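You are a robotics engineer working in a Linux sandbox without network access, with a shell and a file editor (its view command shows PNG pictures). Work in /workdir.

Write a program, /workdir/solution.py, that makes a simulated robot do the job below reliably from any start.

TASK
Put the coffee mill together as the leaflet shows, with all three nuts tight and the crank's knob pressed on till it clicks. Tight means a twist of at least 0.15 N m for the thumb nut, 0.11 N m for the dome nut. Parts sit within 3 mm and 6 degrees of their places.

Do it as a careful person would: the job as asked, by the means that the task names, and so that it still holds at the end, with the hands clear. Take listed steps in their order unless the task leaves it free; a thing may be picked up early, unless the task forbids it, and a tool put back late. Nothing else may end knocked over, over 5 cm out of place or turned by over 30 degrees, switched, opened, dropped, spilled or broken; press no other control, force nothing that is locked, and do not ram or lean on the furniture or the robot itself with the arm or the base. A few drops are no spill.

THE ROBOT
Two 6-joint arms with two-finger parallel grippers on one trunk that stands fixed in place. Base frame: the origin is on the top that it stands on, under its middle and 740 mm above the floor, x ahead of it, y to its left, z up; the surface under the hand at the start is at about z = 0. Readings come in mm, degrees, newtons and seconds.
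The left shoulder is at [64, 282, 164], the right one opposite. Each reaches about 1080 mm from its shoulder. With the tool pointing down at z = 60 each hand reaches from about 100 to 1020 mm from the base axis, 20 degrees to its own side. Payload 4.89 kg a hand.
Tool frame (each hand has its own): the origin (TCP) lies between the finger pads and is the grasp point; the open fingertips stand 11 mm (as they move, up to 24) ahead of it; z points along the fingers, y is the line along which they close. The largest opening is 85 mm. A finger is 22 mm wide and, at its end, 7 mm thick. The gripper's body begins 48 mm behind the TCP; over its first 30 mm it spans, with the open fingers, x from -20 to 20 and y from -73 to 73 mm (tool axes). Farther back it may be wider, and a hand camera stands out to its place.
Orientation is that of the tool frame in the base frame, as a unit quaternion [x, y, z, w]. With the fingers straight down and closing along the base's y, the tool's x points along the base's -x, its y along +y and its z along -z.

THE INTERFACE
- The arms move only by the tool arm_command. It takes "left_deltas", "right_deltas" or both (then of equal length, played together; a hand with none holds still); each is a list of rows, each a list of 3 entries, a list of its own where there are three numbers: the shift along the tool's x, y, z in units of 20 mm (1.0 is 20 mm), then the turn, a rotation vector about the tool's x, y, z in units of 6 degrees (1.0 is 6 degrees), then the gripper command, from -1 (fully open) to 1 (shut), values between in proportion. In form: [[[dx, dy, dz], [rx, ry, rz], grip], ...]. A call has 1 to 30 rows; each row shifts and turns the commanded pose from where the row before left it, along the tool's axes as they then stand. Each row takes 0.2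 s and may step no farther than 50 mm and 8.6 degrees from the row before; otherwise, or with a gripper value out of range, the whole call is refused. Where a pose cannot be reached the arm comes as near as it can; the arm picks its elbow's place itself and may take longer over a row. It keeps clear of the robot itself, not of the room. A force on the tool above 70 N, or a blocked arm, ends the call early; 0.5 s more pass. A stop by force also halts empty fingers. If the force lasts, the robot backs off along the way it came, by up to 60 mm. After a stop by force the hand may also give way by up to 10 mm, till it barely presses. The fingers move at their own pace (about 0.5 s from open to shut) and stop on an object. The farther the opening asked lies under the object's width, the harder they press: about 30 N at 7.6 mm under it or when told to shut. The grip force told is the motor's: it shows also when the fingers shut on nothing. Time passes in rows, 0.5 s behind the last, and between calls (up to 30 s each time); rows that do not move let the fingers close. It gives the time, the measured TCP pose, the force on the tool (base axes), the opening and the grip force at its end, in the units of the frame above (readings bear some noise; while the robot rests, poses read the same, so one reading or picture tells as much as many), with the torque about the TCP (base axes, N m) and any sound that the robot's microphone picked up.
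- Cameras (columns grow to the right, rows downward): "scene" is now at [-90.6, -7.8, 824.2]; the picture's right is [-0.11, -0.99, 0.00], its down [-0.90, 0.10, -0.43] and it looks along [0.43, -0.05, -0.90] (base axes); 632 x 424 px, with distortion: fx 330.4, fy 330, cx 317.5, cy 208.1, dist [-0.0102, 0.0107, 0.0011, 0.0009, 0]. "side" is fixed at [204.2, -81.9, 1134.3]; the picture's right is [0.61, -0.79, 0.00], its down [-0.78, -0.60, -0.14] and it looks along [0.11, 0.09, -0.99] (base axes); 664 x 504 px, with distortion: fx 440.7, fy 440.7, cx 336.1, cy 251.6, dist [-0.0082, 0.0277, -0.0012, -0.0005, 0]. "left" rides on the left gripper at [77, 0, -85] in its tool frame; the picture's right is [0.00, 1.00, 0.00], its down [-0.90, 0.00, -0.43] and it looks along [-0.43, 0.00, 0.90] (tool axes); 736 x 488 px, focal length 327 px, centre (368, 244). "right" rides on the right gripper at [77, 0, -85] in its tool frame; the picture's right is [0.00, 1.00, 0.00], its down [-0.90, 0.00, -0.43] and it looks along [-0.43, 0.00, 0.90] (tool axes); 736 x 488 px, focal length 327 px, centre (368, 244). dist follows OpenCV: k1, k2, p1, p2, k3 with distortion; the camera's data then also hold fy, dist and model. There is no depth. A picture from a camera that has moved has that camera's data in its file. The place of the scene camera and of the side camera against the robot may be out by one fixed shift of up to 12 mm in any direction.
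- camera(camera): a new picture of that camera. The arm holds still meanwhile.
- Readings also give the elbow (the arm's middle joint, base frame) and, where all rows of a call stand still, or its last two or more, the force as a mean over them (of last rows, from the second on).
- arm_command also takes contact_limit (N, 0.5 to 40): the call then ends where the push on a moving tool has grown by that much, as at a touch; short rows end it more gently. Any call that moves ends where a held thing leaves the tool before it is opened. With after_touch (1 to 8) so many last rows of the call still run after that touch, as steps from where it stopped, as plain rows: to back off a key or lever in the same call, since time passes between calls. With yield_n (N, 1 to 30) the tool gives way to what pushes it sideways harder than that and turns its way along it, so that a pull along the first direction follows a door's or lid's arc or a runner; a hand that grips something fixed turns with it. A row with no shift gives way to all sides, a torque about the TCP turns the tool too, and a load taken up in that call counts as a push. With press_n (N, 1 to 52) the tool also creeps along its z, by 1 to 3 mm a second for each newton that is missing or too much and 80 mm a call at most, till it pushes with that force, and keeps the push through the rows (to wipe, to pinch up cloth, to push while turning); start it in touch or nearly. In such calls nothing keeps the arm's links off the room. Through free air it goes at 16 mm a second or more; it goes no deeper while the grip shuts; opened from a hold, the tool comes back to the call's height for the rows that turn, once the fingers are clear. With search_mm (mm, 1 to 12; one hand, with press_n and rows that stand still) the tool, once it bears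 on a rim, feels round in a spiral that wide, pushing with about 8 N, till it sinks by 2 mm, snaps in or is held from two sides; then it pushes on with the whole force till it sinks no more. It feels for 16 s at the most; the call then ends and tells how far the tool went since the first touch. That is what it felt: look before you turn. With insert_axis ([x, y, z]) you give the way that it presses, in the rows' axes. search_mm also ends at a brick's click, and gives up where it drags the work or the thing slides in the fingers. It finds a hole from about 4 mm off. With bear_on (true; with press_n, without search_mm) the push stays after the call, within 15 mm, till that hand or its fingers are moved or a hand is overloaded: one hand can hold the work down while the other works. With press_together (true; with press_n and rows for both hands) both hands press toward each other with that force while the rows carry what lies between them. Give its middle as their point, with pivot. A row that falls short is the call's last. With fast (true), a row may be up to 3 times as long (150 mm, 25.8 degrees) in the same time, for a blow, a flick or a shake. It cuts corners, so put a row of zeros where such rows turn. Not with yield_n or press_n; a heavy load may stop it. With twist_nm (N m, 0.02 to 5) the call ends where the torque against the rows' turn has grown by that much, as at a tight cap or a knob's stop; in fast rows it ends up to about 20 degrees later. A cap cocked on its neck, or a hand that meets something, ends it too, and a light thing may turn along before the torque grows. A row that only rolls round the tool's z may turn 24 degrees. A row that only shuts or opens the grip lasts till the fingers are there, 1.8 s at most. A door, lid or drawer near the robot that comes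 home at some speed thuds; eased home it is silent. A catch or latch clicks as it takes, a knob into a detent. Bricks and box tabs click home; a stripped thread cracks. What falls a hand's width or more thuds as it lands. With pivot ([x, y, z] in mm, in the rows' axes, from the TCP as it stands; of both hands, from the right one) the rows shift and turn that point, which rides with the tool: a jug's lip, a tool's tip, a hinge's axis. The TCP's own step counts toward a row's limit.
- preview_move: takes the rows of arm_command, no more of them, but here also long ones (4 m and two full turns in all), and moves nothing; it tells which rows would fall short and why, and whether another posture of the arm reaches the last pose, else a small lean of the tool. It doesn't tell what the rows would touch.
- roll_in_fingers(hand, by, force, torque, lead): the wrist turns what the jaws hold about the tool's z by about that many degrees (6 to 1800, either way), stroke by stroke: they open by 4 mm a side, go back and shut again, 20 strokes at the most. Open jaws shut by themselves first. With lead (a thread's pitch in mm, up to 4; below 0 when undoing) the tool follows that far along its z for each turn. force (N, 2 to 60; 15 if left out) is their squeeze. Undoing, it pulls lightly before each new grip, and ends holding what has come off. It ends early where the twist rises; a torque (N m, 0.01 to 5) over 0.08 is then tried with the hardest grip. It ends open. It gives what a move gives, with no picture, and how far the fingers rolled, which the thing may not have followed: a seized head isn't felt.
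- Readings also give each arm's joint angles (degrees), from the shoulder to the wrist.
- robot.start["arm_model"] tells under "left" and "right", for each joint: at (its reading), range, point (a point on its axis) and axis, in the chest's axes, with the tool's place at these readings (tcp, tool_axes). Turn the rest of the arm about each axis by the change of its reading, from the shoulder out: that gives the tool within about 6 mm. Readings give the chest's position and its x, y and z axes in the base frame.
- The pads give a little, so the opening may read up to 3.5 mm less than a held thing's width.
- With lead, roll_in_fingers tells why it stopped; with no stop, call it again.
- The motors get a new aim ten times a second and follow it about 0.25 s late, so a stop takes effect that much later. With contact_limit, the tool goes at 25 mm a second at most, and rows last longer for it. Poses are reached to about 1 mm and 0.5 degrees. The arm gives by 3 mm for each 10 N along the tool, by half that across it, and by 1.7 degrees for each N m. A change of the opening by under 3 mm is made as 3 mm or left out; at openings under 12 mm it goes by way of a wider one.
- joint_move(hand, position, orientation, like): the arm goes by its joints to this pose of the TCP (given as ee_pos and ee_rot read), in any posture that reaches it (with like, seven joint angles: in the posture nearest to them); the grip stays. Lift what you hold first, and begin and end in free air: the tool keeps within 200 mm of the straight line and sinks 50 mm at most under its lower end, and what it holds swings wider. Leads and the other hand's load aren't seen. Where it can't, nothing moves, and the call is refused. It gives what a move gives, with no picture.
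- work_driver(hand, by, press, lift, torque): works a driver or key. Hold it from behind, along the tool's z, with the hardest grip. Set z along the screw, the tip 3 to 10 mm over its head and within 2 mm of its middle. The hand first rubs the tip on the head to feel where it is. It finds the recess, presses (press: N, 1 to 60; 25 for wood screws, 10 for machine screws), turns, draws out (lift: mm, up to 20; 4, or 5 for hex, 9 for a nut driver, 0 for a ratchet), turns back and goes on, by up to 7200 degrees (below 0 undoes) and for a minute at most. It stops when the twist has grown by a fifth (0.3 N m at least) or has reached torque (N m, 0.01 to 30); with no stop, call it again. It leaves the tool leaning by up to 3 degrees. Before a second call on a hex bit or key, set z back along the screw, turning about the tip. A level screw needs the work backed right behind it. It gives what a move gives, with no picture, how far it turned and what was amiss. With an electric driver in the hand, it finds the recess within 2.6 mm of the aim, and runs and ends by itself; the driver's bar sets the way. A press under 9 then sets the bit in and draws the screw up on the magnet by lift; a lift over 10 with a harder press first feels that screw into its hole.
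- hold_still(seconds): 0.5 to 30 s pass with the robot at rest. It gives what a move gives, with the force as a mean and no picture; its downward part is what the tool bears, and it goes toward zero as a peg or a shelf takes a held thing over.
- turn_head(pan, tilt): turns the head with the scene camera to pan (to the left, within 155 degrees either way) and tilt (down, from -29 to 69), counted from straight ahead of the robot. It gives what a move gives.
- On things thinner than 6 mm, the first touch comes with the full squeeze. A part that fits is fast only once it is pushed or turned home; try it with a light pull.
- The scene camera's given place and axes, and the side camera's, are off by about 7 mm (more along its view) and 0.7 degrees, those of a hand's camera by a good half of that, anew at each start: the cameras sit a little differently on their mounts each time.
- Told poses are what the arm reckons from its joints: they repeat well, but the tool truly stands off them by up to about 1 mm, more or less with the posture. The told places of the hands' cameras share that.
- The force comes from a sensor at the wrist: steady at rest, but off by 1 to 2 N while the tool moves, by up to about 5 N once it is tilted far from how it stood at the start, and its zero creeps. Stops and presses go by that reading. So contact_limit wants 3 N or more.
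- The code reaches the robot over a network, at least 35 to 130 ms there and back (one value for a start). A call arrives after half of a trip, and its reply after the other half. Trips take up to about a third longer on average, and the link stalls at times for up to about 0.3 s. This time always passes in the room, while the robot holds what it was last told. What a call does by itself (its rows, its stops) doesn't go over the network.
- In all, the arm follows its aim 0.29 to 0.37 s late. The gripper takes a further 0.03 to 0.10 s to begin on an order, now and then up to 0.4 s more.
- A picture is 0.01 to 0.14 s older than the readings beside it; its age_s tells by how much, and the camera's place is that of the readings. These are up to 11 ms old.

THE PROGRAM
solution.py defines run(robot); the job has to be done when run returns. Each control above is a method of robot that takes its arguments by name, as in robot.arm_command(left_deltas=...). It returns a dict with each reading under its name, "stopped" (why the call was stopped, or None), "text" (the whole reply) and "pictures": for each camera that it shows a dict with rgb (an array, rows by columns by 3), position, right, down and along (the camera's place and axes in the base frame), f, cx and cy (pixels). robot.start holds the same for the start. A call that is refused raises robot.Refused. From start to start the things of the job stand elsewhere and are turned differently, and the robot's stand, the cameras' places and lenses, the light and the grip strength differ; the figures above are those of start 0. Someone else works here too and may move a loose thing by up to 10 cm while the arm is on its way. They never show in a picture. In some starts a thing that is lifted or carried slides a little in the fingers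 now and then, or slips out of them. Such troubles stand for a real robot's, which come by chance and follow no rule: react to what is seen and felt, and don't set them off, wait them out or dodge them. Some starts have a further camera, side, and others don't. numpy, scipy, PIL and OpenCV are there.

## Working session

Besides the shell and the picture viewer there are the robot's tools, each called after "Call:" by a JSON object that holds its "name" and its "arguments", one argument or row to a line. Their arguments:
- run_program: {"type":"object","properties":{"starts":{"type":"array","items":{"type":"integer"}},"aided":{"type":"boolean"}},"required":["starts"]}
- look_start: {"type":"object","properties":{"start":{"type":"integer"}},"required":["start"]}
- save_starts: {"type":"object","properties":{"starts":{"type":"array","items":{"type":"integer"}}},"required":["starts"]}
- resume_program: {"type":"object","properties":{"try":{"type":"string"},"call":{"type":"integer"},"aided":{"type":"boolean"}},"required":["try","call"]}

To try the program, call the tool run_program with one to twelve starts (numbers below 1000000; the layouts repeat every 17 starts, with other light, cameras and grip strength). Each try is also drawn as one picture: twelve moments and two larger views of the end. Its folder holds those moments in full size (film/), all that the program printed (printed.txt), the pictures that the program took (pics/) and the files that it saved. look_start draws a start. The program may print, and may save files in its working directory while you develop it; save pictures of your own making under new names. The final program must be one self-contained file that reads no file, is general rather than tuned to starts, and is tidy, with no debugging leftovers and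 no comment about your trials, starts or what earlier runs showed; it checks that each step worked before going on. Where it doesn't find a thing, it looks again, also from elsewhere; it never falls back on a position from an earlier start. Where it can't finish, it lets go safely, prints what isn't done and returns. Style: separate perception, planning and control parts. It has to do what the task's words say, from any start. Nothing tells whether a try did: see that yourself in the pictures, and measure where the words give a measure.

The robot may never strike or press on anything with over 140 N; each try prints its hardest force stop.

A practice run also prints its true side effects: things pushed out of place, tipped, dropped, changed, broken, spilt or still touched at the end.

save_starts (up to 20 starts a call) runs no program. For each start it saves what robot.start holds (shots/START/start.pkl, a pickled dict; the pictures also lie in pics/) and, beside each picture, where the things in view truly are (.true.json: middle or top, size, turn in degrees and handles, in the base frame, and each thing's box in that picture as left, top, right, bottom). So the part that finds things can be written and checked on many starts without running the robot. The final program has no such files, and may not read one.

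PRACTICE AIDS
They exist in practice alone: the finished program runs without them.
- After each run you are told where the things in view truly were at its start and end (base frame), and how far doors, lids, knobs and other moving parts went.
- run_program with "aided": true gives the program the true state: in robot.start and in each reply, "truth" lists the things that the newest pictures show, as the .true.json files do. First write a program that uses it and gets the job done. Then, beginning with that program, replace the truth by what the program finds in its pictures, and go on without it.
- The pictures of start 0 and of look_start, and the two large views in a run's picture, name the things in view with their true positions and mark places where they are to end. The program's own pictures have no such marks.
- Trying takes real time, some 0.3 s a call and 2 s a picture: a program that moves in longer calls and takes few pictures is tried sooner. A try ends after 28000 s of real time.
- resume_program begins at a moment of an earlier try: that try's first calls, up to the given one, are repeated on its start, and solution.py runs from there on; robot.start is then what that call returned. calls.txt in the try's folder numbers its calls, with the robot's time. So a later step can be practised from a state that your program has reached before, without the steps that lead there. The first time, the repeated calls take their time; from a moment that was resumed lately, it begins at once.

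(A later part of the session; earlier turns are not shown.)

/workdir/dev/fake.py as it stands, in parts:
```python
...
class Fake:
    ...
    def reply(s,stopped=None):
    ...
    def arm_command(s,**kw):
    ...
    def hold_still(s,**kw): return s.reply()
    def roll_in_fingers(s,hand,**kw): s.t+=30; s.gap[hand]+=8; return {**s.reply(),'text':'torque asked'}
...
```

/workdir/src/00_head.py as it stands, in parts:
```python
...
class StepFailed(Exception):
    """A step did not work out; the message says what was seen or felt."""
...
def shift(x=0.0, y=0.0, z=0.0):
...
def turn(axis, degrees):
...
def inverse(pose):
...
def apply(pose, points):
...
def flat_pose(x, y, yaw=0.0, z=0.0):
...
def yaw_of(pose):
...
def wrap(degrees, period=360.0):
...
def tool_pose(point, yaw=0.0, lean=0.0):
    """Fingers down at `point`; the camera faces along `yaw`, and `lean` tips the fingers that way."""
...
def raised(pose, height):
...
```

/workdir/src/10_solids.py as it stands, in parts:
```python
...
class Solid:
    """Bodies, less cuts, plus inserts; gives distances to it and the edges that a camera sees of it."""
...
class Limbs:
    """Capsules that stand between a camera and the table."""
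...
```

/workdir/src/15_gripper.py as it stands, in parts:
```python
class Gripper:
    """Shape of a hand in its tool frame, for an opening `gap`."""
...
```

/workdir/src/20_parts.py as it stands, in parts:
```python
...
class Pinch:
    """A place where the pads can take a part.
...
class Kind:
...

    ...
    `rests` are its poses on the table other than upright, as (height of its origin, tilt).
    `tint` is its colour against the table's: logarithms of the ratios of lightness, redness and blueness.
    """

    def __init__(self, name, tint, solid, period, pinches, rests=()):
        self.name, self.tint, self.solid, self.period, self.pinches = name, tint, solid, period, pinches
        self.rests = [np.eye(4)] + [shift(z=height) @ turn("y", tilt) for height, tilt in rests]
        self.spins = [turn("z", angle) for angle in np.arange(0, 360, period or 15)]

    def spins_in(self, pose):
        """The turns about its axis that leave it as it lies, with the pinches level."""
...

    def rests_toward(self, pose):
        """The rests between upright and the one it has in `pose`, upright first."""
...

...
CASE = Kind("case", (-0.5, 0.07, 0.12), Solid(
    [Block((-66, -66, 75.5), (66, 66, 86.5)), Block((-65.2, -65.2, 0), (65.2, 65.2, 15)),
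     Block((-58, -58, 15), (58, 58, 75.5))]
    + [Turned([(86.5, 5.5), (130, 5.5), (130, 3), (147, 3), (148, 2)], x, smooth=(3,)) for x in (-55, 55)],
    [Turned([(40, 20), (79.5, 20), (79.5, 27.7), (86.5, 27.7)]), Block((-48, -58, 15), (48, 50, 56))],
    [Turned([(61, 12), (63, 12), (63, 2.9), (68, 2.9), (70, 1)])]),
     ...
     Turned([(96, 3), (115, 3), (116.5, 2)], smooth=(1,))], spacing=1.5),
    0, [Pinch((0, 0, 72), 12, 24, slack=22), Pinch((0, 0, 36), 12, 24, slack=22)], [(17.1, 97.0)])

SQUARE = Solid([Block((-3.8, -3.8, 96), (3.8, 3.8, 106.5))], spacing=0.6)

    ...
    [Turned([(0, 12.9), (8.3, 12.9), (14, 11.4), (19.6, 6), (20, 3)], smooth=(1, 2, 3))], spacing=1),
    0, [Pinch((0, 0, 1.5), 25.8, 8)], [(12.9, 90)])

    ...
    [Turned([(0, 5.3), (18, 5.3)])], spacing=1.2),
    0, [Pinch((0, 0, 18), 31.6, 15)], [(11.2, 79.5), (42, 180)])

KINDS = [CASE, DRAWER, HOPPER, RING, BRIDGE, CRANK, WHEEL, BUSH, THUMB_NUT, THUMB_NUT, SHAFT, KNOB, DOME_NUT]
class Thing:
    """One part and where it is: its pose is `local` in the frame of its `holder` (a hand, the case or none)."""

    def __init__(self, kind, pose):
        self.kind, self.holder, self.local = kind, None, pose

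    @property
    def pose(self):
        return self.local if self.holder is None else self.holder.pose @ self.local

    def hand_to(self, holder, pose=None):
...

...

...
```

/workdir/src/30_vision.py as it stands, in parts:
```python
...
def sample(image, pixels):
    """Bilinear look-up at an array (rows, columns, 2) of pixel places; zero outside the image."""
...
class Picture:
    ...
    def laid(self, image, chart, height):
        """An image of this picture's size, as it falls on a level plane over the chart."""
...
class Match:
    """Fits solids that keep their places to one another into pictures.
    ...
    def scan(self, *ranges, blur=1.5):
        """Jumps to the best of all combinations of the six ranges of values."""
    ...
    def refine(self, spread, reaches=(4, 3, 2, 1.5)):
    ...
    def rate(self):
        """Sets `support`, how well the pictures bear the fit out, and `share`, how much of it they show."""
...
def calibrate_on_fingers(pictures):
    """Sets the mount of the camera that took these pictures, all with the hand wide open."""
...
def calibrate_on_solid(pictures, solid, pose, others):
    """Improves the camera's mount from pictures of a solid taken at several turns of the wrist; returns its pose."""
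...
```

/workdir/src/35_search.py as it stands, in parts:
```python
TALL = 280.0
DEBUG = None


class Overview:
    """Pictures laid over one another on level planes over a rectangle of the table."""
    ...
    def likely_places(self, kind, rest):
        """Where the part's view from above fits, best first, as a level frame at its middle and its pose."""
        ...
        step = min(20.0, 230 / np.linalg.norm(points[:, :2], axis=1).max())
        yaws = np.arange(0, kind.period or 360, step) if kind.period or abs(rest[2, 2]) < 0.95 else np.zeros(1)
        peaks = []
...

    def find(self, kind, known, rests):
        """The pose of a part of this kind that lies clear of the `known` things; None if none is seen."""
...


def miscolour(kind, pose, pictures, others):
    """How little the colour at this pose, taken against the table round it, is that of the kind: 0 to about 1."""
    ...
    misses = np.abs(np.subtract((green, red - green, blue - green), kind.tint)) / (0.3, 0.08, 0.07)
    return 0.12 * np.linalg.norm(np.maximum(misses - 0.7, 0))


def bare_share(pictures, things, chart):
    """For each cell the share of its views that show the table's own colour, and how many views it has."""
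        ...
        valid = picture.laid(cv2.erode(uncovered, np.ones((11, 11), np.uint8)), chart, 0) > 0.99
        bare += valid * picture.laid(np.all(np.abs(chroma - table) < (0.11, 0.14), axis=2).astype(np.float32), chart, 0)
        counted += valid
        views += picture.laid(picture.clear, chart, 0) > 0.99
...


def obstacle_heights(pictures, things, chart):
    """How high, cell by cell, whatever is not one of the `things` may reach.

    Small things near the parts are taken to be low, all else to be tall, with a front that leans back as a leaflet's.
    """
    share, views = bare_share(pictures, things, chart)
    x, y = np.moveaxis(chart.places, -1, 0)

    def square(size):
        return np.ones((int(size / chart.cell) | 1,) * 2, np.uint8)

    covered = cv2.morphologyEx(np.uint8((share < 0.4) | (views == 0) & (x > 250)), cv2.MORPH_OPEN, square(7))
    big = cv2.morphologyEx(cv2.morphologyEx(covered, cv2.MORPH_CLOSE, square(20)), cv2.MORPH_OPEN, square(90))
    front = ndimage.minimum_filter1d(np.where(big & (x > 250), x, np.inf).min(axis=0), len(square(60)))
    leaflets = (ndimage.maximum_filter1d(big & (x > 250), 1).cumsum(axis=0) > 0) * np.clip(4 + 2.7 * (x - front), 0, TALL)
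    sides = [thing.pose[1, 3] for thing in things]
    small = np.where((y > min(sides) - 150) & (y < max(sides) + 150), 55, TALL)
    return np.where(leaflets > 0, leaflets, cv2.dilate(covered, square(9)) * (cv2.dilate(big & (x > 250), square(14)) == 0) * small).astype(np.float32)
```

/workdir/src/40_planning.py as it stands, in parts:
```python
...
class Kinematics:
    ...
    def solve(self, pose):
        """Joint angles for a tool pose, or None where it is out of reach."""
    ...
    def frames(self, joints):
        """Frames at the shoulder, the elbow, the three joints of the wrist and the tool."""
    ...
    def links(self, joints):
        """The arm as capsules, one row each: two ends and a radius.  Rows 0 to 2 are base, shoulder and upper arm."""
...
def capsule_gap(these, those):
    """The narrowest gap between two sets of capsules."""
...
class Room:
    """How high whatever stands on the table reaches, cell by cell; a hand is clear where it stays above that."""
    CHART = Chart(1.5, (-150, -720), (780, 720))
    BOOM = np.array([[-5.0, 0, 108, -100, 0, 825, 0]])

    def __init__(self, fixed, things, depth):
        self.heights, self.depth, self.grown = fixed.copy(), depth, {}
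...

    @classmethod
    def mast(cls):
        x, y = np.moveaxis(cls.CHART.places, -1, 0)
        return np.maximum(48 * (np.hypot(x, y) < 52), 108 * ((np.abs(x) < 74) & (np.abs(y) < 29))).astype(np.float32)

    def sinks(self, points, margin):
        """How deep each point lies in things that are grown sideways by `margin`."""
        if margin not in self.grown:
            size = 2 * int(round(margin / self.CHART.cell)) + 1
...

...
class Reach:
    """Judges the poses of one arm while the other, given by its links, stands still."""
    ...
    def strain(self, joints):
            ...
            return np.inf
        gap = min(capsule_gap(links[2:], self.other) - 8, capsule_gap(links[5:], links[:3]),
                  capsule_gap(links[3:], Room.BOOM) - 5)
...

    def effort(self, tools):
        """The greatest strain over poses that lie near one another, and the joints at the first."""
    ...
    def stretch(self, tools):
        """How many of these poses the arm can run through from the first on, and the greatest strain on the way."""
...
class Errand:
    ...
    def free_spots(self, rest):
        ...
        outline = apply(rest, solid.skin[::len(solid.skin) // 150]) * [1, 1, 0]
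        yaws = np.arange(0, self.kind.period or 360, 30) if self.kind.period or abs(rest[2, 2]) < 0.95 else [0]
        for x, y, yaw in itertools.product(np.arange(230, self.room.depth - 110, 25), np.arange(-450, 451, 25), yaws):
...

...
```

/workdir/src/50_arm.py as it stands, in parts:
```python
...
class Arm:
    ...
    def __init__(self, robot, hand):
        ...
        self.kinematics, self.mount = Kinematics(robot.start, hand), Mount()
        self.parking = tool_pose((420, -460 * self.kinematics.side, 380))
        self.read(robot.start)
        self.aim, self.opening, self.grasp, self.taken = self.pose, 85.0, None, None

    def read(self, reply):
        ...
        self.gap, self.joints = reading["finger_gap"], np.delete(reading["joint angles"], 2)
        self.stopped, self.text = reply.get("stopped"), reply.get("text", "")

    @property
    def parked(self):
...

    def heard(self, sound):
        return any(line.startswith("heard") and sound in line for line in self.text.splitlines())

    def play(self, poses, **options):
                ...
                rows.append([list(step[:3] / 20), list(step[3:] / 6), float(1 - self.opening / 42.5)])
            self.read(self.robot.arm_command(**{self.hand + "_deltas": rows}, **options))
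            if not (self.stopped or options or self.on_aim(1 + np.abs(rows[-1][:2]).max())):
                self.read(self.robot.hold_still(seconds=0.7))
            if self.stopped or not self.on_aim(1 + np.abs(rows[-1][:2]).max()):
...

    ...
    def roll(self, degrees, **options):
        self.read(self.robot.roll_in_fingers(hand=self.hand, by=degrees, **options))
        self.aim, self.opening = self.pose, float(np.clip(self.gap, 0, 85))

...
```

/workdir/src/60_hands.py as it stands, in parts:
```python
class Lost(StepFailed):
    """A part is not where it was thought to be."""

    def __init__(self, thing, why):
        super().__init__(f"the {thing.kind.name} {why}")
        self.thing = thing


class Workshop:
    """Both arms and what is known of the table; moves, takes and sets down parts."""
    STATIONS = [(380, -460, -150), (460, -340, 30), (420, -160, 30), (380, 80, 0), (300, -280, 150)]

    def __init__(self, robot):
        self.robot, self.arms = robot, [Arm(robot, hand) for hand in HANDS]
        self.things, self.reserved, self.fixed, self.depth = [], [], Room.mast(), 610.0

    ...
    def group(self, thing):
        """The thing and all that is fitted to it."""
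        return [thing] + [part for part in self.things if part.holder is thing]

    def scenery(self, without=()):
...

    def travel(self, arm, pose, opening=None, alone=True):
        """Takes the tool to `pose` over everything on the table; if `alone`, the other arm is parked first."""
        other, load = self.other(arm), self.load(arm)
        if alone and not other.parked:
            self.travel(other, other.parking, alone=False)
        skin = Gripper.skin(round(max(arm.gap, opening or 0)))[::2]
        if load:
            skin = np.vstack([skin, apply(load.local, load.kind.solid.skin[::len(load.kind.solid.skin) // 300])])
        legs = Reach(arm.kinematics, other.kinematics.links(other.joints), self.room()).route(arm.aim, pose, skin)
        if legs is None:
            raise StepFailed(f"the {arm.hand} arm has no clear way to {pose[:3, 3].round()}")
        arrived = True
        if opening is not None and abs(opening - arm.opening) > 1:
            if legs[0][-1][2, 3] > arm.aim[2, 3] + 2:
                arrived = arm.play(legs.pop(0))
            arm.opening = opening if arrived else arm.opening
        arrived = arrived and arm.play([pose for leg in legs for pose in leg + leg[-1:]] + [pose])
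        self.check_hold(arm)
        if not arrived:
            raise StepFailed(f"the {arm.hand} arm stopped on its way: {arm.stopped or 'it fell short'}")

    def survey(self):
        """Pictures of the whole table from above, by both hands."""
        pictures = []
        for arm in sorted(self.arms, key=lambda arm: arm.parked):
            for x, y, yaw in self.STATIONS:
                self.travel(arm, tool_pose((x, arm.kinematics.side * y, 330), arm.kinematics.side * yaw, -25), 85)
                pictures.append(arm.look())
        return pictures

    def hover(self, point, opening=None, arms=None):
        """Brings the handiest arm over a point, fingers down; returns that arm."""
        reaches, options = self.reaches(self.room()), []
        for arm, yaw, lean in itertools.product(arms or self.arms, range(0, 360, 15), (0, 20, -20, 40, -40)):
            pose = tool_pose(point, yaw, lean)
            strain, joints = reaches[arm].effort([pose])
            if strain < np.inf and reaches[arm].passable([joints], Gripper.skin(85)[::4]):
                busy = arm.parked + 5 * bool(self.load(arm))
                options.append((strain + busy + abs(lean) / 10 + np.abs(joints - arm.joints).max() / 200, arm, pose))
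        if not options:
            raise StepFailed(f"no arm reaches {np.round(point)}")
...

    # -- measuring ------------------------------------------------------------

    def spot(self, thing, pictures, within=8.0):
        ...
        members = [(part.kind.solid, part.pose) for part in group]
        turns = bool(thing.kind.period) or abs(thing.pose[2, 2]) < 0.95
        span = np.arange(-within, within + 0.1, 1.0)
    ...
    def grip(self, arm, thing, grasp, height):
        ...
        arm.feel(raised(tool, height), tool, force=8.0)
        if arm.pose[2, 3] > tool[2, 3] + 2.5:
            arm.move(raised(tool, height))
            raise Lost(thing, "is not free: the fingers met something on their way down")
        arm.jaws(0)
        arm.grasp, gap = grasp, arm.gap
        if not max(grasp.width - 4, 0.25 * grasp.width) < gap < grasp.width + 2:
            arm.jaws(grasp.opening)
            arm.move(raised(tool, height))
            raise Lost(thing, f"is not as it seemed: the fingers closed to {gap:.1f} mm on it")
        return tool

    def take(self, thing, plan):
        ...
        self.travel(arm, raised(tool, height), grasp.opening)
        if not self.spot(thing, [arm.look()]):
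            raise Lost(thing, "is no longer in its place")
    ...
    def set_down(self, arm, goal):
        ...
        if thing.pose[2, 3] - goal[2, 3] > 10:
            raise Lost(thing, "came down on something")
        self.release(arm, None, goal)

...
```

View /workdir/v/e.png

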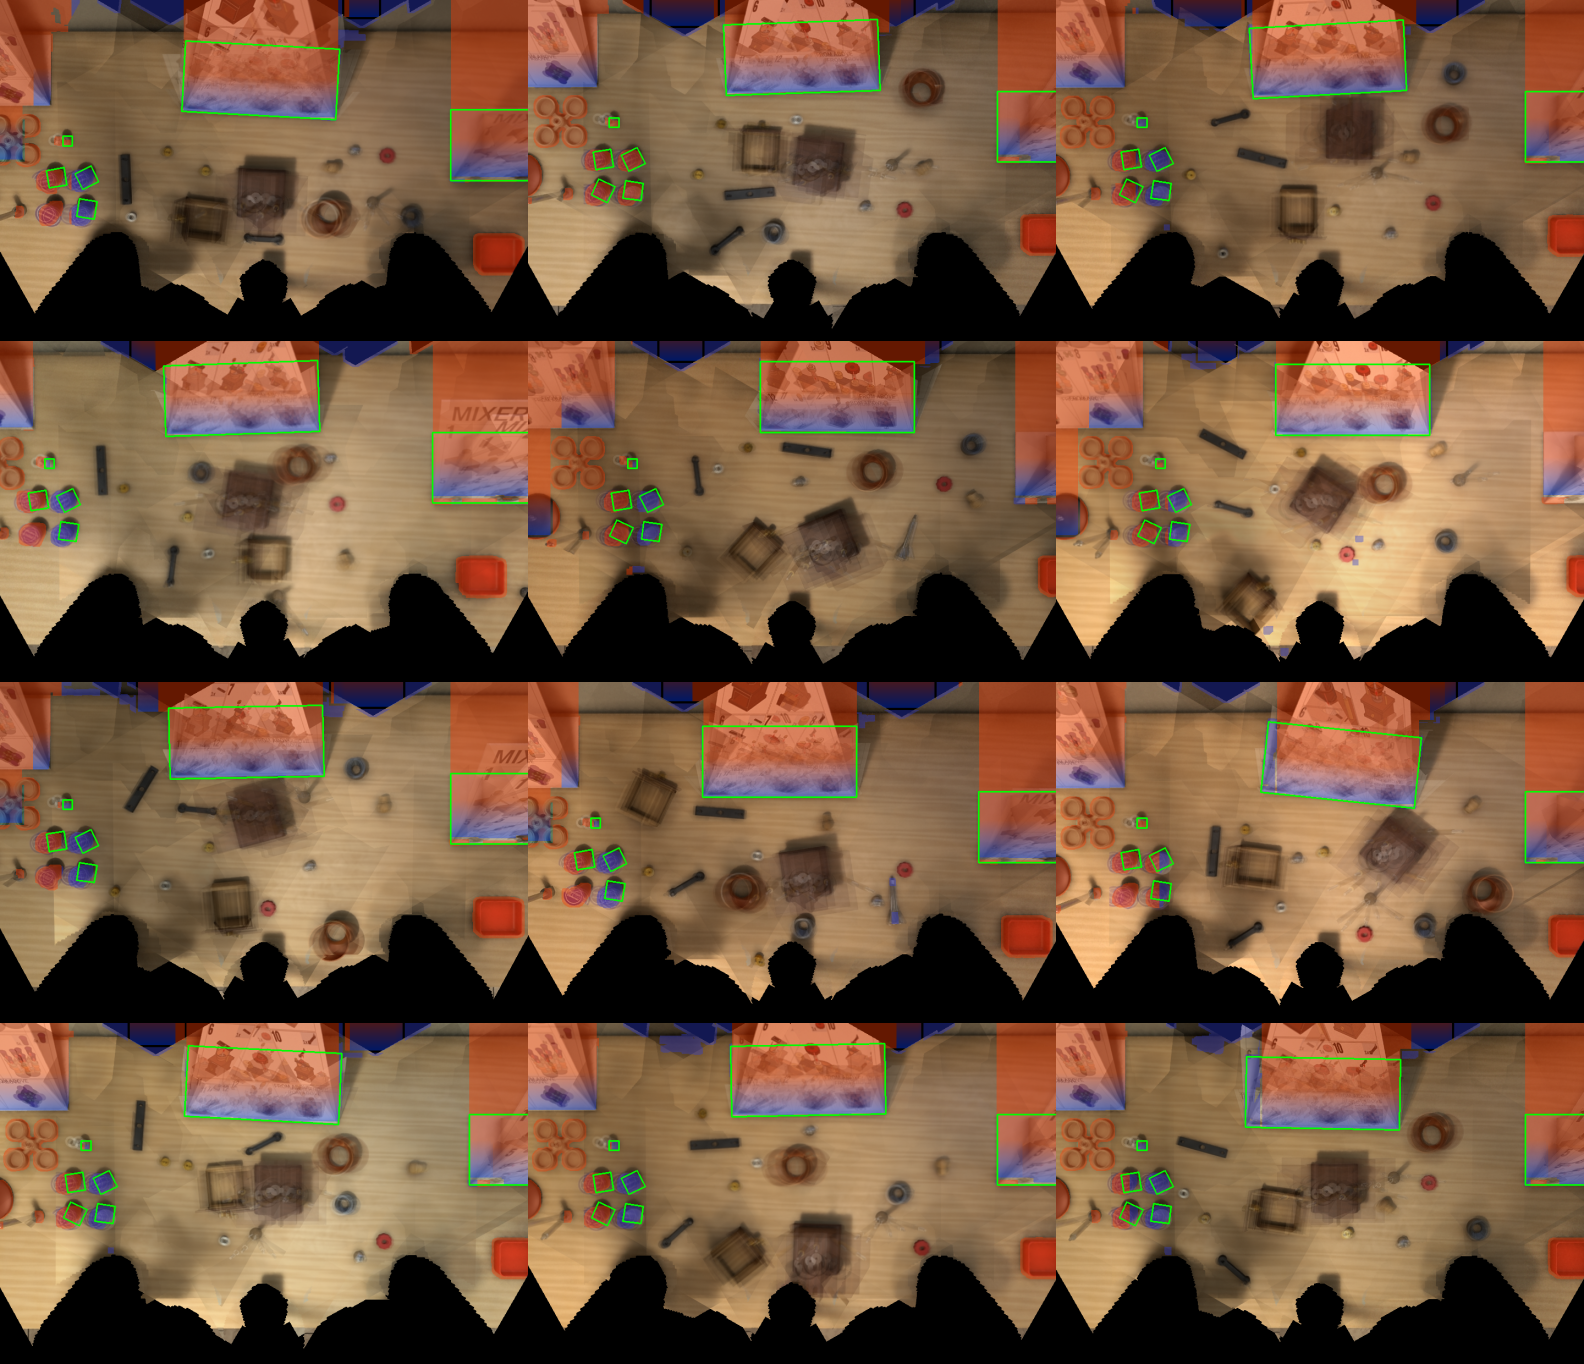

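```bash
cd /workdir && cp -r src /tmp/src_before_015 && python3 - <<'E'
import re
def sub(path, old, new, count=1):
    s=open(path).read(); assert s.count(old)>=1,(path,old); assert count!=1 or s.count(old)==1,(path,old,s.count(old)); open(path,'w').write(s.replace(old,new))

# ---- parts
P='src/20_parts.py'
sub(P,'''    `tint` is its colour against the table's: logarithms of the ratios of lightness, redness and blueness.
    """

    def __init__(self, name, tint, solid, period, pinches, rests=()):
        self.name, self.tint, self.solid, self.period, self.pinches = name, tint, solid, period, pinches
        self.rests = [np.eye(4)] + [shift(z=height) @ turn("y", tilt) for height, tilt in rests]
''','''    `tint` is its colour against the table's: logarithms of the ratios of lightness, redness and blueness.
    A `shiny` part takes on the colours round it; a `wobbly` one is more likely to lie on its side than to stand.
    """

    def __init__(self, name, tint, solid, period, pinches, rests=(), shiny=False, wobbly=False):
        self.name, self.tint, self.solid, self.period, self.pinches = name, tint, solid, period, pinches
        self.rests = [np.eye(4)] + [shift(z=height) @ turn("y", tilt) for height, tilt in rests]
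        self.shiny, self.usual_rest = shiny, self.rests[wobbly]
''')
sub(P,"Pinch((0, 0, 36), 12, 24, slack=22)], [(17.1, 97.0)])","Pinch((0, 0, 36), 12, 24, slack=22)], [(17.1, 97.0)], shiny=True)")
sub(P,"0, [Pinch((0, 0, 1.5), 25.8, 8)], [(12.9, 90)])","0, [Pinch((0, 0, 1.5), 25.8, 8)], [(12.9, 90)], shiny=True)")
sub(P,"[(11.2, 79.5), (42, 180)])","[(11.2, 79.5), (42, 180)], wobbly=True)")
sub(P,'''    """One part and where it is: its pose is `local` in the frame of its `holder` (a hand, the case or none)."""

    def __init__(self, kind, pose):
        self.kind, self.holder, self.local = kind, None, pose
''','''    """One part and where it is: its pose is `local` in the frame of its `holder` (a hand, another part or none)."""

    def __init__(self, kind, pose):
        self.kind, self.holder, self.local, self.astray = kind, None, pose, False
''')
sub(P,'''    @property
    def footing(self):''','''    def lose(self):
        """Notes that it is somewhere on the table round its last place, and has to be found again."""
        self.hand_to(None, raised(self.pose, -apply(self.pose, self.kind.solid.skin)[:, 2].min()))
        self.astray = True

    @property
    def footing(self):''')
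sub(P,'''SQUARE = Solid(''','''SQUARE = Solid(''')

# ---- planning: the shoulder and upper arm sweep low over the table
L='src/40_planning.py'
sub(L,'''        gap = min(capsule_gap(links[2:], self.other) - 8,''','''        shoulder = np.linspace(links[1, :3], links[1, :3] + 1.13 * (links[1, 3:6] - links[1, :3]), 6)
        if self.room.sinks(shoulder - [0, 0, 66], 45).max() > 0:
            return np.inf
        gap = min(capsule_gap(links[2:], self.other) - 8,''')
sub(L,'''    @classmethod
    def mast(cls):
        x, y = np.moveaxis(cls.CHART.places, -1, 0)
        return np.maximum(48 * (np.hypot(x, y) < 52), 108 * ((np.abs(x) < 74) & (np.abs(y) < 29))).astype(np.float32)
''','''    @classmethod
    def round_robot(cls, heights):
        """Guessed heights of what stands about, with the robot's mast put in and room left under its shoulders."""
        x, y = np.moveaxis(cls.CHART.places, -1, 0)
        mast = np.maximum(48 * (np.hypot(x, y) < 52), 108 * ((np.abs(x) < 74) & (np.abs(y) < 29)))
        ceiling = np.where(np.hypot(x - 60, np.abs(y) - 420) < 222, 90, TALL)
        return np.maximum(np.minimum(heights, ceiling), mast).astype(np.float32)
''')
sub(L,'''    BOOM = np.array([[-5.0, 0, 108, -100, 0, 825, 0]])
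''','''    BOOM = np.array([[-5.0, 0, 108, -100, 0, 825, 0]])
    MAST = np.array([[0, 0, 0, 0, 0, 20, 48], [-45, 0, 80, 45, 0, 80, 36], [*BOOM[0, :6], 30]])
''')

# ---- search
S='src/35_search.py'
s=open(S).read()
a=s.index('    def find(self'); b=s.index('def miscolour')
s=s[:a]+'''    def find(self, kind, known, likely_rest, fitted=()):
        """The pose of a part of this kind, with the things `fitted` to it, clear of the `known` ones; else None.

        Places far from the known things count less, since the parts of one kit lie together.
        """
        others = [(thing.kind.solid, thing.pose) for thing in known]
        taken = np.zeros(self.chart.shape, np.uint8)
        for solid, pose in others:
            cells = np.transpose(self.chart.cells(apply(pose, solid.skin[::7]))[::-1])
            cv2.fillConvexPoly(taken, cv2.convexHull(cells.astype(np.int32)), 1)
        best = (0.0, None)
        for rest in sorted(kind.rests, key=lambda rest: rest is not likely_rest):
            clear = (place for place in self.likely_places(kind, rest)
                     if taken[self.chart.cells(apply(place[1], kind.solid.skin[::50]))].mean() < 0.15)
            alike = (place for place in itertools.islice(clear, 80)
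                     if miscolour(kind, place[1], self.pictures, others) < 0.25)
            for count, (frame, pose) in enumerate(alike):
                if count >= (30 if best[0] < (0.6 if rest is likely_rest else 0.4) else 6):
                    break
                score, pose = self.weigh(kind, frame, pose, fitted, others)
                if others:
                    middle = np.mean([place[:2, 3] for _, place in others], axis=0)
                    score -= max(0.0, np.linalg.norm(pose[:2, 3] - middle) - 540) / 300
                if score > 0.33 and score + 0.08 * (rest is likely_rest) > best[0]:
                    best = (score + 0.08 * (rest is likely_rest), pose)
        return best[1]

    def weigh(self, kind, frame, pose, fitted, others):
        """Fits a part into the pictures near this pose; returns how well edges and colour agree, and the pose."""
        members = [(kind.solid, pose)] + [(solid, pose @ local) for solid, local in fitted]
        turns, span = kind.shows_turn(pose), np.arange(-3, 3.1, 1.0)
        match = Match(members, frame, self.pictures, others)
        match.scan(span, span, 0, 0, 0, 2 * span[::2] if turns else 0).refine((2, 2, 0.1, 0, 0, 2 * turns)).rate()
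        return (match.share > 0.5) * match.support - miscolour(kind, match.pose, self.pictures, others), match.pose


'''+s[b:]
s=s.replace("DEBUG = None\n","")
s=s.replace("if kind.period or abs(rest[2, 2]) < 0.95 else np.zeros(1)","if kind.shows_turn(rest) else np.zeros(1)")
s=s.replace("    return 0.12 * np.linalg.norm(np.maximum(misses - 0.7, 0))","    return 0.12 * np.linalg.norm(np.maximum(misses / (1.6 if kind.shiny else 1.0) - 0.7, 0))")
s=s.replace('''        bare += valid * picture.laid(np.all(np.abs(chroma - table) < (0.11, 0.14), axis=2).astype(np.float32), chart, 0)
''','''        alike = np.abs(chroma - table) < (0.11, 0.14)
        bare += valid * picture.laid(np.float32(alike[..., 1] & (alike[..., 0] | (picture.rgb[..., 0] > 245))), chart, 0)
''')
a=s.index('def obstacle_heights')
s=s[:a]+'''def obstacle_heights(pictures, things, chart):
    """How high, cell by cell, whatever is not one of the `things` may reach.

    Broad things ahead are taken for leaflets, whose fronts lean back; the rest to be low near the parts, else tall.
    """
    def square(size):
        return np.ones((int(size / chart.cell) | 1,) * 2, np.uint8)

    share, views = bare_share(pictures, things, chart)
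    x, y = np.moveaxis(chart.places, -1, 0)
    covered = cv2.morphologyEx(np.uint8((share < 0.4) | (views == 0) & (x > 250)), cv2.MORPH_OPEN, square(12))
    cores = cv2.morphologyEx(cv2.morphologyEx(covered, cv2.MORPH_CLOSE, square(20)), cv2.MORPH_OPEN, square(90))
    broad = (cores | covered & cv2.dilate(cores, square(60))) & (x > 250)
    front = ndimage.minimum_filter1d(np.where(broad, x, np.inf).min(axis=0), len(square(60)))
    leaflets = np.clip(4 + 2.7 * (x - front), 0, TALL) * (broad.cumsum(axis=0) > 0)
    sides = [thing.pose[1, 3] for thing in things]
    rest = cv2.dilate(covered * (broad == 0), square(9)) * np.where((y > min(sides) - 150) & (y < max(sides) + 150), 55, TALL)
    return np.maximum(leaflets, rest)


def lintel_contrast(picture, case_pose):
    """How much the colour changes across the line where the top of the case's opening should be."""
    across, heights = np.meshgrid(np.arange(-40, 41, 2.0), np.arange(49, 63.1, 1.0))
    pixels = picture.pixels(apply(case_pose, np.dstack([across, np.full(across.shape, -58.0), heights])))
    tones = sample(picture.tones, pixels)
    return float(np.median(np.linalg.norm(tones[5:] - tones[:-5], axis=2), axis=1).max())
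'''
open(S,'w').write(s)
sub(P,'''    def spins_in(self, pose):''','''    def shows_turn(self, pose):
        """Whether it looks different when it is turned on the table as it lies in this pose."""
        return bool(self.period) or abs(pose[2, 2]) < 0.95

    def spins_in(self, pose):''')
sub(L,"if self.kind.period or abs(rest[2, 2]) < 0.95 else [0]","if self.kind.shows_turn(rest) else [0]")

# ---- arm
A='src/50_arm.py'
sub(A,'''        self.parking = tool_pose((420, -460 * self.kinematics.side, 380))
        self.read(robot.start)
''','''        self.berths = [tool_pose((420, -y * self.kinematics.side, 380)) for y in range(320, 461, 35)]
        self.parking, self.sounds = self.berths[0], []
        self.read(robot.start)
''')
sub(A,'''reply.get("stopped"), reply.get("text", "")
''','''reply.get("stopped"), reply.get("text", "")
        self.sounds += [line for line in self.text.splitlines() if line.startswith("heard")]
''')
sub(A,'''    def heard(self, sound):
        return any(line.startswith("heard") and sound in line for line in self.text.splitlines())
''','''    def heard(self, *words):
        return any(word in sound for word in words for sound in self.sounds)

    def send(self, control, **arguments):
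        try:
            self.read(getattr(self.robot, control)(**arguments))
        except self.robot.Refused as refusal:
            self.aim = self.pose
            raise StepFailed(f"the robot refused a command: {refusal}") from refusal
''')
sub(A,'''self.read(self.robot.arm_command(**{self.hand + "_deltas": rows}, **options))''','''self.send("arm_command", **{self.hand + "_deltas": rows}, **options)''')
sub(A,'''self.read(self.robot.hold_still(seconds=0.7))''','''self.send("hold_still", seconds=0.7)''')
sub(A,'''self.read(self.robot.roll_in_fingers(hand=self.hand, by=degrees, **options))''','''self.send("roll_in_fingers", hand=self.hand, by=degrees, **options)''')

# ---- hands
H='src/60_hands.py'
sub(H,'''    """A part is not where it was thought to be."""

    def __init__(self, thing, why):
        super().__init__(f"the {thing.kind.name} {why}")
        self.thing = thing
''','''    """A part is not where it was thought to be; it is marked as astray."""

    def __init__(self, thing, why):
        super().__init__(f"the {thing.kind.name} {why}")
        thing.lose()
''')
sub(H,'''    STATIONS = [(380, -460, -150), (460, -340, 30), (420, -160, 30), (380, 80, 0), (300, -280, 150)]
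''','')
sub(H,"[], [], Room.mast(), 610.0","[], [], Room.round_robot(TALL), 610.0")
sub(H,'''        return [thing] + [part for part in self.things if part.holder is thing]
''','''        return [thing] + [part for fitted in self.things if fitted.holder is thing for part in self.group(fitted)]
''')
s=open(H).read()
a=s.index('    def travel('); b=s.index('    # -- measuring')
s=s[:a]+'''    def travel(self, arm, pose, opening=None, alone=True):
        """Takes the tool to `pose` over everything on the table; if `alone`, the other arm is parked first."""
        other, load = self.other(arm), self.load(arm)
        if alone and not other.parked:
            self.travel(other, other.parking, alone=False)
        skin = Gripper.skin(round(max(arm.gap, opening or 0)))[::2]
        if load:
            skin = np.vstack([skin, apply(load.local, load.kind.solid.skin[::len(load.kind.solid.skin) // 300])])
        reach = Reach(arm.kinematics, other.kinematics.links(other.joints), self.room())
        for _ in range(2):
            legs = reach.route(arm.aim, pose, skin)
            if legs is None:
                raise StepFailed(f"the {arm.hand} arm has no clear way to {pose[:3, 3].round()}")
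            arrived = True
            if opening is not None and abs(opening - arm.opening) > 1:
                if legs[0][-1][2, 3] > arm.aim[2, 3] + 2:
                    arrived = arm.play(legs.pop(0))
                arm.opening = opening if arrived else arm.opening
            arrived = arrived and arm.play([stop for leg in legs for stop in leg + leg[-1:]] + [pose])
            self.check_hold(arm)
            if arrived:
                return
            if arm.stopped:
                break
        raise StepFailed(f"the {arm.hand} arm stopped on its way: {arm.stopped or 'it fell short'}")

    def go_to_any(self, options, opening=None):
        """Takes the handiest arm to the best of the (pose, cost) options; returns that arm, None if none can."""
        reaches, found = self.reaches(self.room()), []
        for arm, (pose, cost) in itertools.product(self.arms, options):
            strain, joints = reaches[arm].effort([pose])
            if strain < np.inf and reaches[arm].passable([joints], Gripper.skin(85)[::4]):
                busy = arm.parked + 5 * bool(self.load(arm))
                found.append((cost + strain + busy + np.abs(joints - arm.joints).max() / 200, arm, pose))
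        if not found:
            return None
        _, arm, pose = min(found, key=lambda option: option[0])
        self.travel(arm, pose, None if self.load(arm) else opening)
        return arm

    def choose_parking(self):
        """Lets each arm wait as far out as its shoulder can swing without meeting a part."""
        for arm, reach in self.reaches(self.room()).items():
            arm.parking = arm.berths[max(0, reach.stretch(arm.berths)[0] - 1)]

    def check_hold(self, arm):
        load = self.load(arm)
        if load and arm.gap < max(arm.grasp.width - 6, 0.25 * arm.grasp.width):
            raise Lost(load, "slipped out of the fingers")

'''+s[b:]
open(H,'w').write(s)
sub(H,"turns = bool(thing.kind.period) or abs(thing.pose[2, 2]) < 0.95","turns = thing.kind.shows_turn(thing.pose)")
sub(H,'''        if arm.pose[2, 3] > tool[2, 3] + 2.5:
            arm.move(raised(tool, height))
            raise Lost(thing, "is not free: the fingers met something on their way down")
        arm.jaws(0)
        arm.grasp, gap = grasp, arm.gap
        if not max(grasp.width - 4, 0.25 * grasp.width) < gap < grasp.width + 2:
            arm.jaws(grasp.opening)
            arm.move(raised(tool, height))
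            raise Lost(thing, f"is not as it seemed: the fingers closed to {gap:.1f} mm on it")
        return tool
''','''        why = "is not free: the fingers met something on their way down"
        if arm.pose[2, 3] < tool[2, 3] + 2.5:
            arm.jaws(0)
            arm.grasp, why = grasp, f"is not as it seemed: the fingers closed to {arm.gap:.1f} mm on it"
            if max(grasp.width - 4, 0.25 * grasp.width) < arm.gap < grasp.width + 2:
                return tool
            arm.jaws(grasp.opening)
        arm.move(raised(tool, height))
        raise Lost(thing, why) if thing.holder is None else StepFailed(f"the {thing.kind.name} {why}")
''')
sub(H,"if not self.spot(thing, [arm.look()]):","if not self.spot(thing, [arm.look()], 12):")
sub(H,'''            raise Lost(thing, "came down on something")
''','''            self.reserved.append(Thing(thing.kind, goal))
            raise StepFailed(f"the {thing.kind.name} came down on something")
''')

open('src/65_scout.py','w').write('''

class Scout(Workshop):
    """Finds the parts on the table, at first and whenever one has gone astray."""
    STATIONS = [(460, -400, 60), (420, -280, 30), (380, 80, -30), (460, -160, 60), (260, -160, 150), (260, -340, 120)]
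    CLOSER = [(x, y) for y in range(-440, 441, 220) for x in ((160, 320, 470) if abs(y) < 300 else (300, 470))]
    TABLE = (0, -600), (640, 600)

    def snap(self, arm):
        """A picture in which it is known what the robot's own limbs hide."""
        other, picture = self.other(arm), arm.look()
        picture.limbs = Limbs(np.vstack([Room.MAST, arm.kinematics.links(arm.joints)[:6],
                                         other.kinematics.links(other.joints)]))
        return picture

    def survey(self):
        """Pictures of the whole table from high above, by both hands."""
        pictures = []
        for arm in sorted(self.arms, key=lambda arm: arm.parked):
            for x, y, yaw in self.STATIONS:
                pose = tool_pose((x, arm.kinematics.side * y, 330), arm.kinematics.side * yaw, -25)
                self.travel(arm, pose, None if self.load(arm) else 85)
                pictures.append(self.snap(arm))
        return pictures

    def look_over(self, places):
        """A picture of each of these places that a hand can get over, from nearer by."""
        pictures = []
        for place in places:
            options = [(tool_pose((*place, z), yaw, lean) @ shift(back), abs(lean + 25) / 20 + z / 60 + back / 60)
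                       for z in (230, 320) for yaw in range(0, 360, 30) for lean, back in ((-25, 0), (0, 0), (0, 120))]
            arm = self.go_to_any(options, 85)
            if arm:
                pictures.append(self.snap(arm))
        return pictures

    def look_round(self, arm, point):
        """Three pictures with the open hand over a point, the wrist turned between them."""
        middle = arm.kinematics.solve(tool_pose(point, 90 * arm.kinematics.side))
        if middle is None:
            raise StepFailed(f"the {arm.hand} arm does not reach {np.round(point)}")
        pictures = []
        for spin in np.array([-70, 0, 70]) * (-1 if arm.joints[5] > 0 else 1):
            self.travel(arm, arm.kinematics.frames(np.r_[middle[:5], spin])[5], 85)
            pictures.append(arm.look())
        return pictures

    def discover(self, kinds, overview):
        """Adds a part of each of these kinds to the things; looks again from nearer by for those not seen."""
        for again in (False, True):
            overview, missing = Overview(self.look_over(self.CLOSER), *self.TABLE) if again else overview, []
            for kind in kinds:
                pose = overview.find(kind, self.things, kind.usual_rest)
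                if pose is None:
                    missing.append(kind)
                else:
                    self.things.append(Thing(kind, pose))
            if not missing:
                return
            kinds = missing
        raise StepFailed("not found: " + ", ".join(kind.name for kind in kinds))

    def explore(self):
        """Finds all parts, and whatever else stands on the table."""
        self.things, self.fixed = [], Room.round_robot(TALL)
        for arm in self.arms:
            arm.move(raised(arm.aim, max(0.0, arm.parking[2, 3] - arm.aim[2, 3])), arm.parking)
        pictures = self.survey()
        for arm in self.arms:
            calibrate_on_fingers([picture for picture in pictures if picture.mount is arm.mount])
        self.discover([CASE], Overview(pictures, *self.TABLE))
        self.fixed = Room.round_robot(obstacle_heights(pictures, self.things, Room.CHART))
        self.calibrate()
        self.discover(KINDS[1:], Overview(pictures, *self.TABLE))
        self.fixed = Room.round_robot(obstacle_heights(pictures, self.things, Room.CHART))
        self.depth = max(self.depth, *(thing.pose[0, 3] + 75 for thing in self.things))
        self.find_opening()

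    def calibrate(self):
        """Learns how each hand's camera sits, from the case seen at three turns of the wrist."""
        case = self.one(CASE)
        for arm in sorted(self.arms, key=lambda arm: arm.parked):
            pictures = self.look_round(arm, (*case.pose[:2, 3], 210))
            calibrate_on_fingers(pictures)
            if not self.spot(case, pictures, 10):
                raise StepFailed("the case is no longer in its place")
            pose = calibrate_on_solid(pictures, CASE.solid, case.pose, [])
            case.local = flat_pose(*pose[:2, 3], yaw_of(pose), pose[2, 3])

    def find_opening(self):
        """Looks at the case from the side, to tell the face with the drawer's opening from the opposite one."""
        case, contrasts = self.one(CASE), {}
        for flip in (0, 180):
            face = case.pose @ turn("z", flip) @ shift(y=-58)
            options = [(face @ turn("z", bearing) @ tool_pose((0, -away, z), 90, lean), abs(bearing) / 20 + z / 50)
                       for bearing in range(-45, 46, 15) for away, z in ((130, 165), (90, 165), (150, 230))
                       for lean in (0, 15)]
            arm = self.go_to_any(options, 85)
            if arm:
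                picture = arm.look()
                self.spot(case, [picture], 6)
                contrasts[flip] = lintel_contrast(picture, case.pose @ turn("z", flip))
        if not contrasts:
            raise StepFailed("no hand can look at the case's front or back")
        case.local = case.local @ turn("z", max((0, 180), key=lambda flip: contrasts.get(flip, 0.1)))

    def find_again(self, thing):
        """Looks for a part round its last place, then all over the table, and takes note of others that have moved."""
        place = np.clip(thing.pose[:2, 3], *self.TABLE)
        searches = [(lambda: self.look_over(place + [(-50, -60), (60, 0), (-50, 60)]), (place - 170, place + 170)),
                    (self.survey, self.TABLE), (lambda: self.look_over(self.CLOSER), self.TABLE)]
        for look, (low, high) in searches:
            overview = Overview(look(), low, high)
            moved = [part for part in self.things if part is not thing and part.holder is None
                     and np.all((low < part.pose[:2, 3]) & (part.pose[:2, 3] < high))
                     and overview.pictures and not self.spot(part, overview.pictures, 6)]
            for part in [thing] + moved if overview.pictures else ():
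                self.locate(part, overview, moved)
            if not thing.astray:
                return
        raise StepFailed(f"the {thing.kind.name} is nowhere to be seen")

    def locate(self, thing, overview, doubtful):
        group, before = self.group(thing), thing.pose
        known = [part for part in self.things if part not in group and part.holder not in self.arms
                 and not (part in doubtful and part.kind is not thing.kind)]
        fitted = [(part.kind.solid, inverse(before) @ part.pose) for part in group[1:]]
        pose = overview.find(thing.kind, known, thing.kind.rests_toward(before)[-1], fitted)
        if pose is not None:
            flipped = thing.kind is CASE and abs(wrap(yaw_of(pose) - yaw_of(before))) > 90
            thing.local, thing.astray = pose @ turn("z", 180 * flipped), False
''')
E
grep -n "hover\|Room.mast\|\.heard(" src/*.py
```

```text
src/70_job.py:67:        picture = self.hover((*self.one(CASE).pose[:2, 3], 250)).look()
src/70_job.py:363:            clicked = arm.heard("click")
```

```bash
cd /workdir && cat dev/lg.sh; grep -n "TROUBLE" runs/013_*/log.txt | cut -c1-200; grep -n "left the\|leaves\|slipped\|no longer" runs/01[23]_*/log.txt | cut -c1-330 | head -20
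```

```text
#!/bin/bash
# lg.sh run start from to : compact log
grep -vE "camera|Traceback|File |\^\^|~~|^    [a-z]" runs/$1_start$2/log.txt | awk -v a=$3 -v b=$4 '{n=substr($1,2)+0; if(n>=a&&n<=b) print}' | sed -e "s/ M ([^)]*)//; s/ True//; s/-0.00/0/g; s/0.00/0/g; s/.contact_limit./cl/; s/stopped in row/ROW/; s/(right hand)//; s/(left hand)//; s/the force on the tool changed by as much.*/touch/; s/arm_ //; s/ | *$//" | cut -c1-${5:-190}
runs/013_start1/log.txt:206:[132 321s] TROUBLE the thumb nut is no longer in its place
runs/013_start1/log.txt:218:[140 335s] TROUBLE the thumb nut slipped out of the fingers
runs/013_start1/log.txt:443:[289 787s] TROUBLE the left arm stopped on its way: it fell short
runs/013_start12/log.txt:53:[38 94s] TROUBLE the right arm stopped on its way: it fell short
runs/013_start12/log.txt:202:[124 242s] TROUBLE the thumb nut has slid in the fingers
runs/013_start4/log.txt:100:[68 138s] TROUBLE the right arm has no clear way to [233. -92. 220.]
runs/013_start9/log.txt:192:[116 246s] TROUBLE the thumb nut has slid in the fingers
runs/012_start13/log.txt:126:[85 171s] arm_ r 19  pos (394.3 289.4 163.1) F (0.6 0.5 -0.5) M (-0.05 0.10 -0.03) gap 0.0 | stopped in row 4 (right hand): the held thing left the tool; the commanded pose is now the measured one
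runs/012_start13/log.txt:141:    raise Lost(f"the {load.kind.name} slipped out of the fingers")
runs/012_start13/log.txt:142:<run_path>.Lost: the bridge slipped out of the fingers
runs/012_start3/log.txt:39:    raise Lost(f"the {thing.kind.name} is no longer in its place")
runs/012_start3/log.txt:40:<run_path>.Lost: the drawer is no longer in its place
runs/013_start1/log.txt:206:[132 321s] TROUBLE the thumb nut is no longer in its place
runs/013_start1/log.txt:217:[140 335s] arm_ r 15  pos (384.0 221.6 125.3) F (0.5 0.2 -0.5) M (-0.04 0.09 0.00) gap 0.0 | stopped in row 6 (right hand): the held thing left the tool; the commanded pose is now the measured one
runs/013_start1/log.txt:218:[140 335s] TROUBLE the thumb nut slipped out of the fingers
runs/013_start12/log.txt:203:[125 244s] arm_ l 30  pos (288.0 4.2 213.1) F (-0.4 0.1 0.1) M (0.01 -0.11 0.00) gap 0.0 | stopped in row 4 (left hand): the held thing left the tool; the commanded pose is now the measured one
runs/013_start12/log.txt:236:    raise Lost(load, "slipped out of the fingers")
runs/013_start12/log.txt:237:<run_path>.Lost: the thumb nut slipped out of the fingers
```

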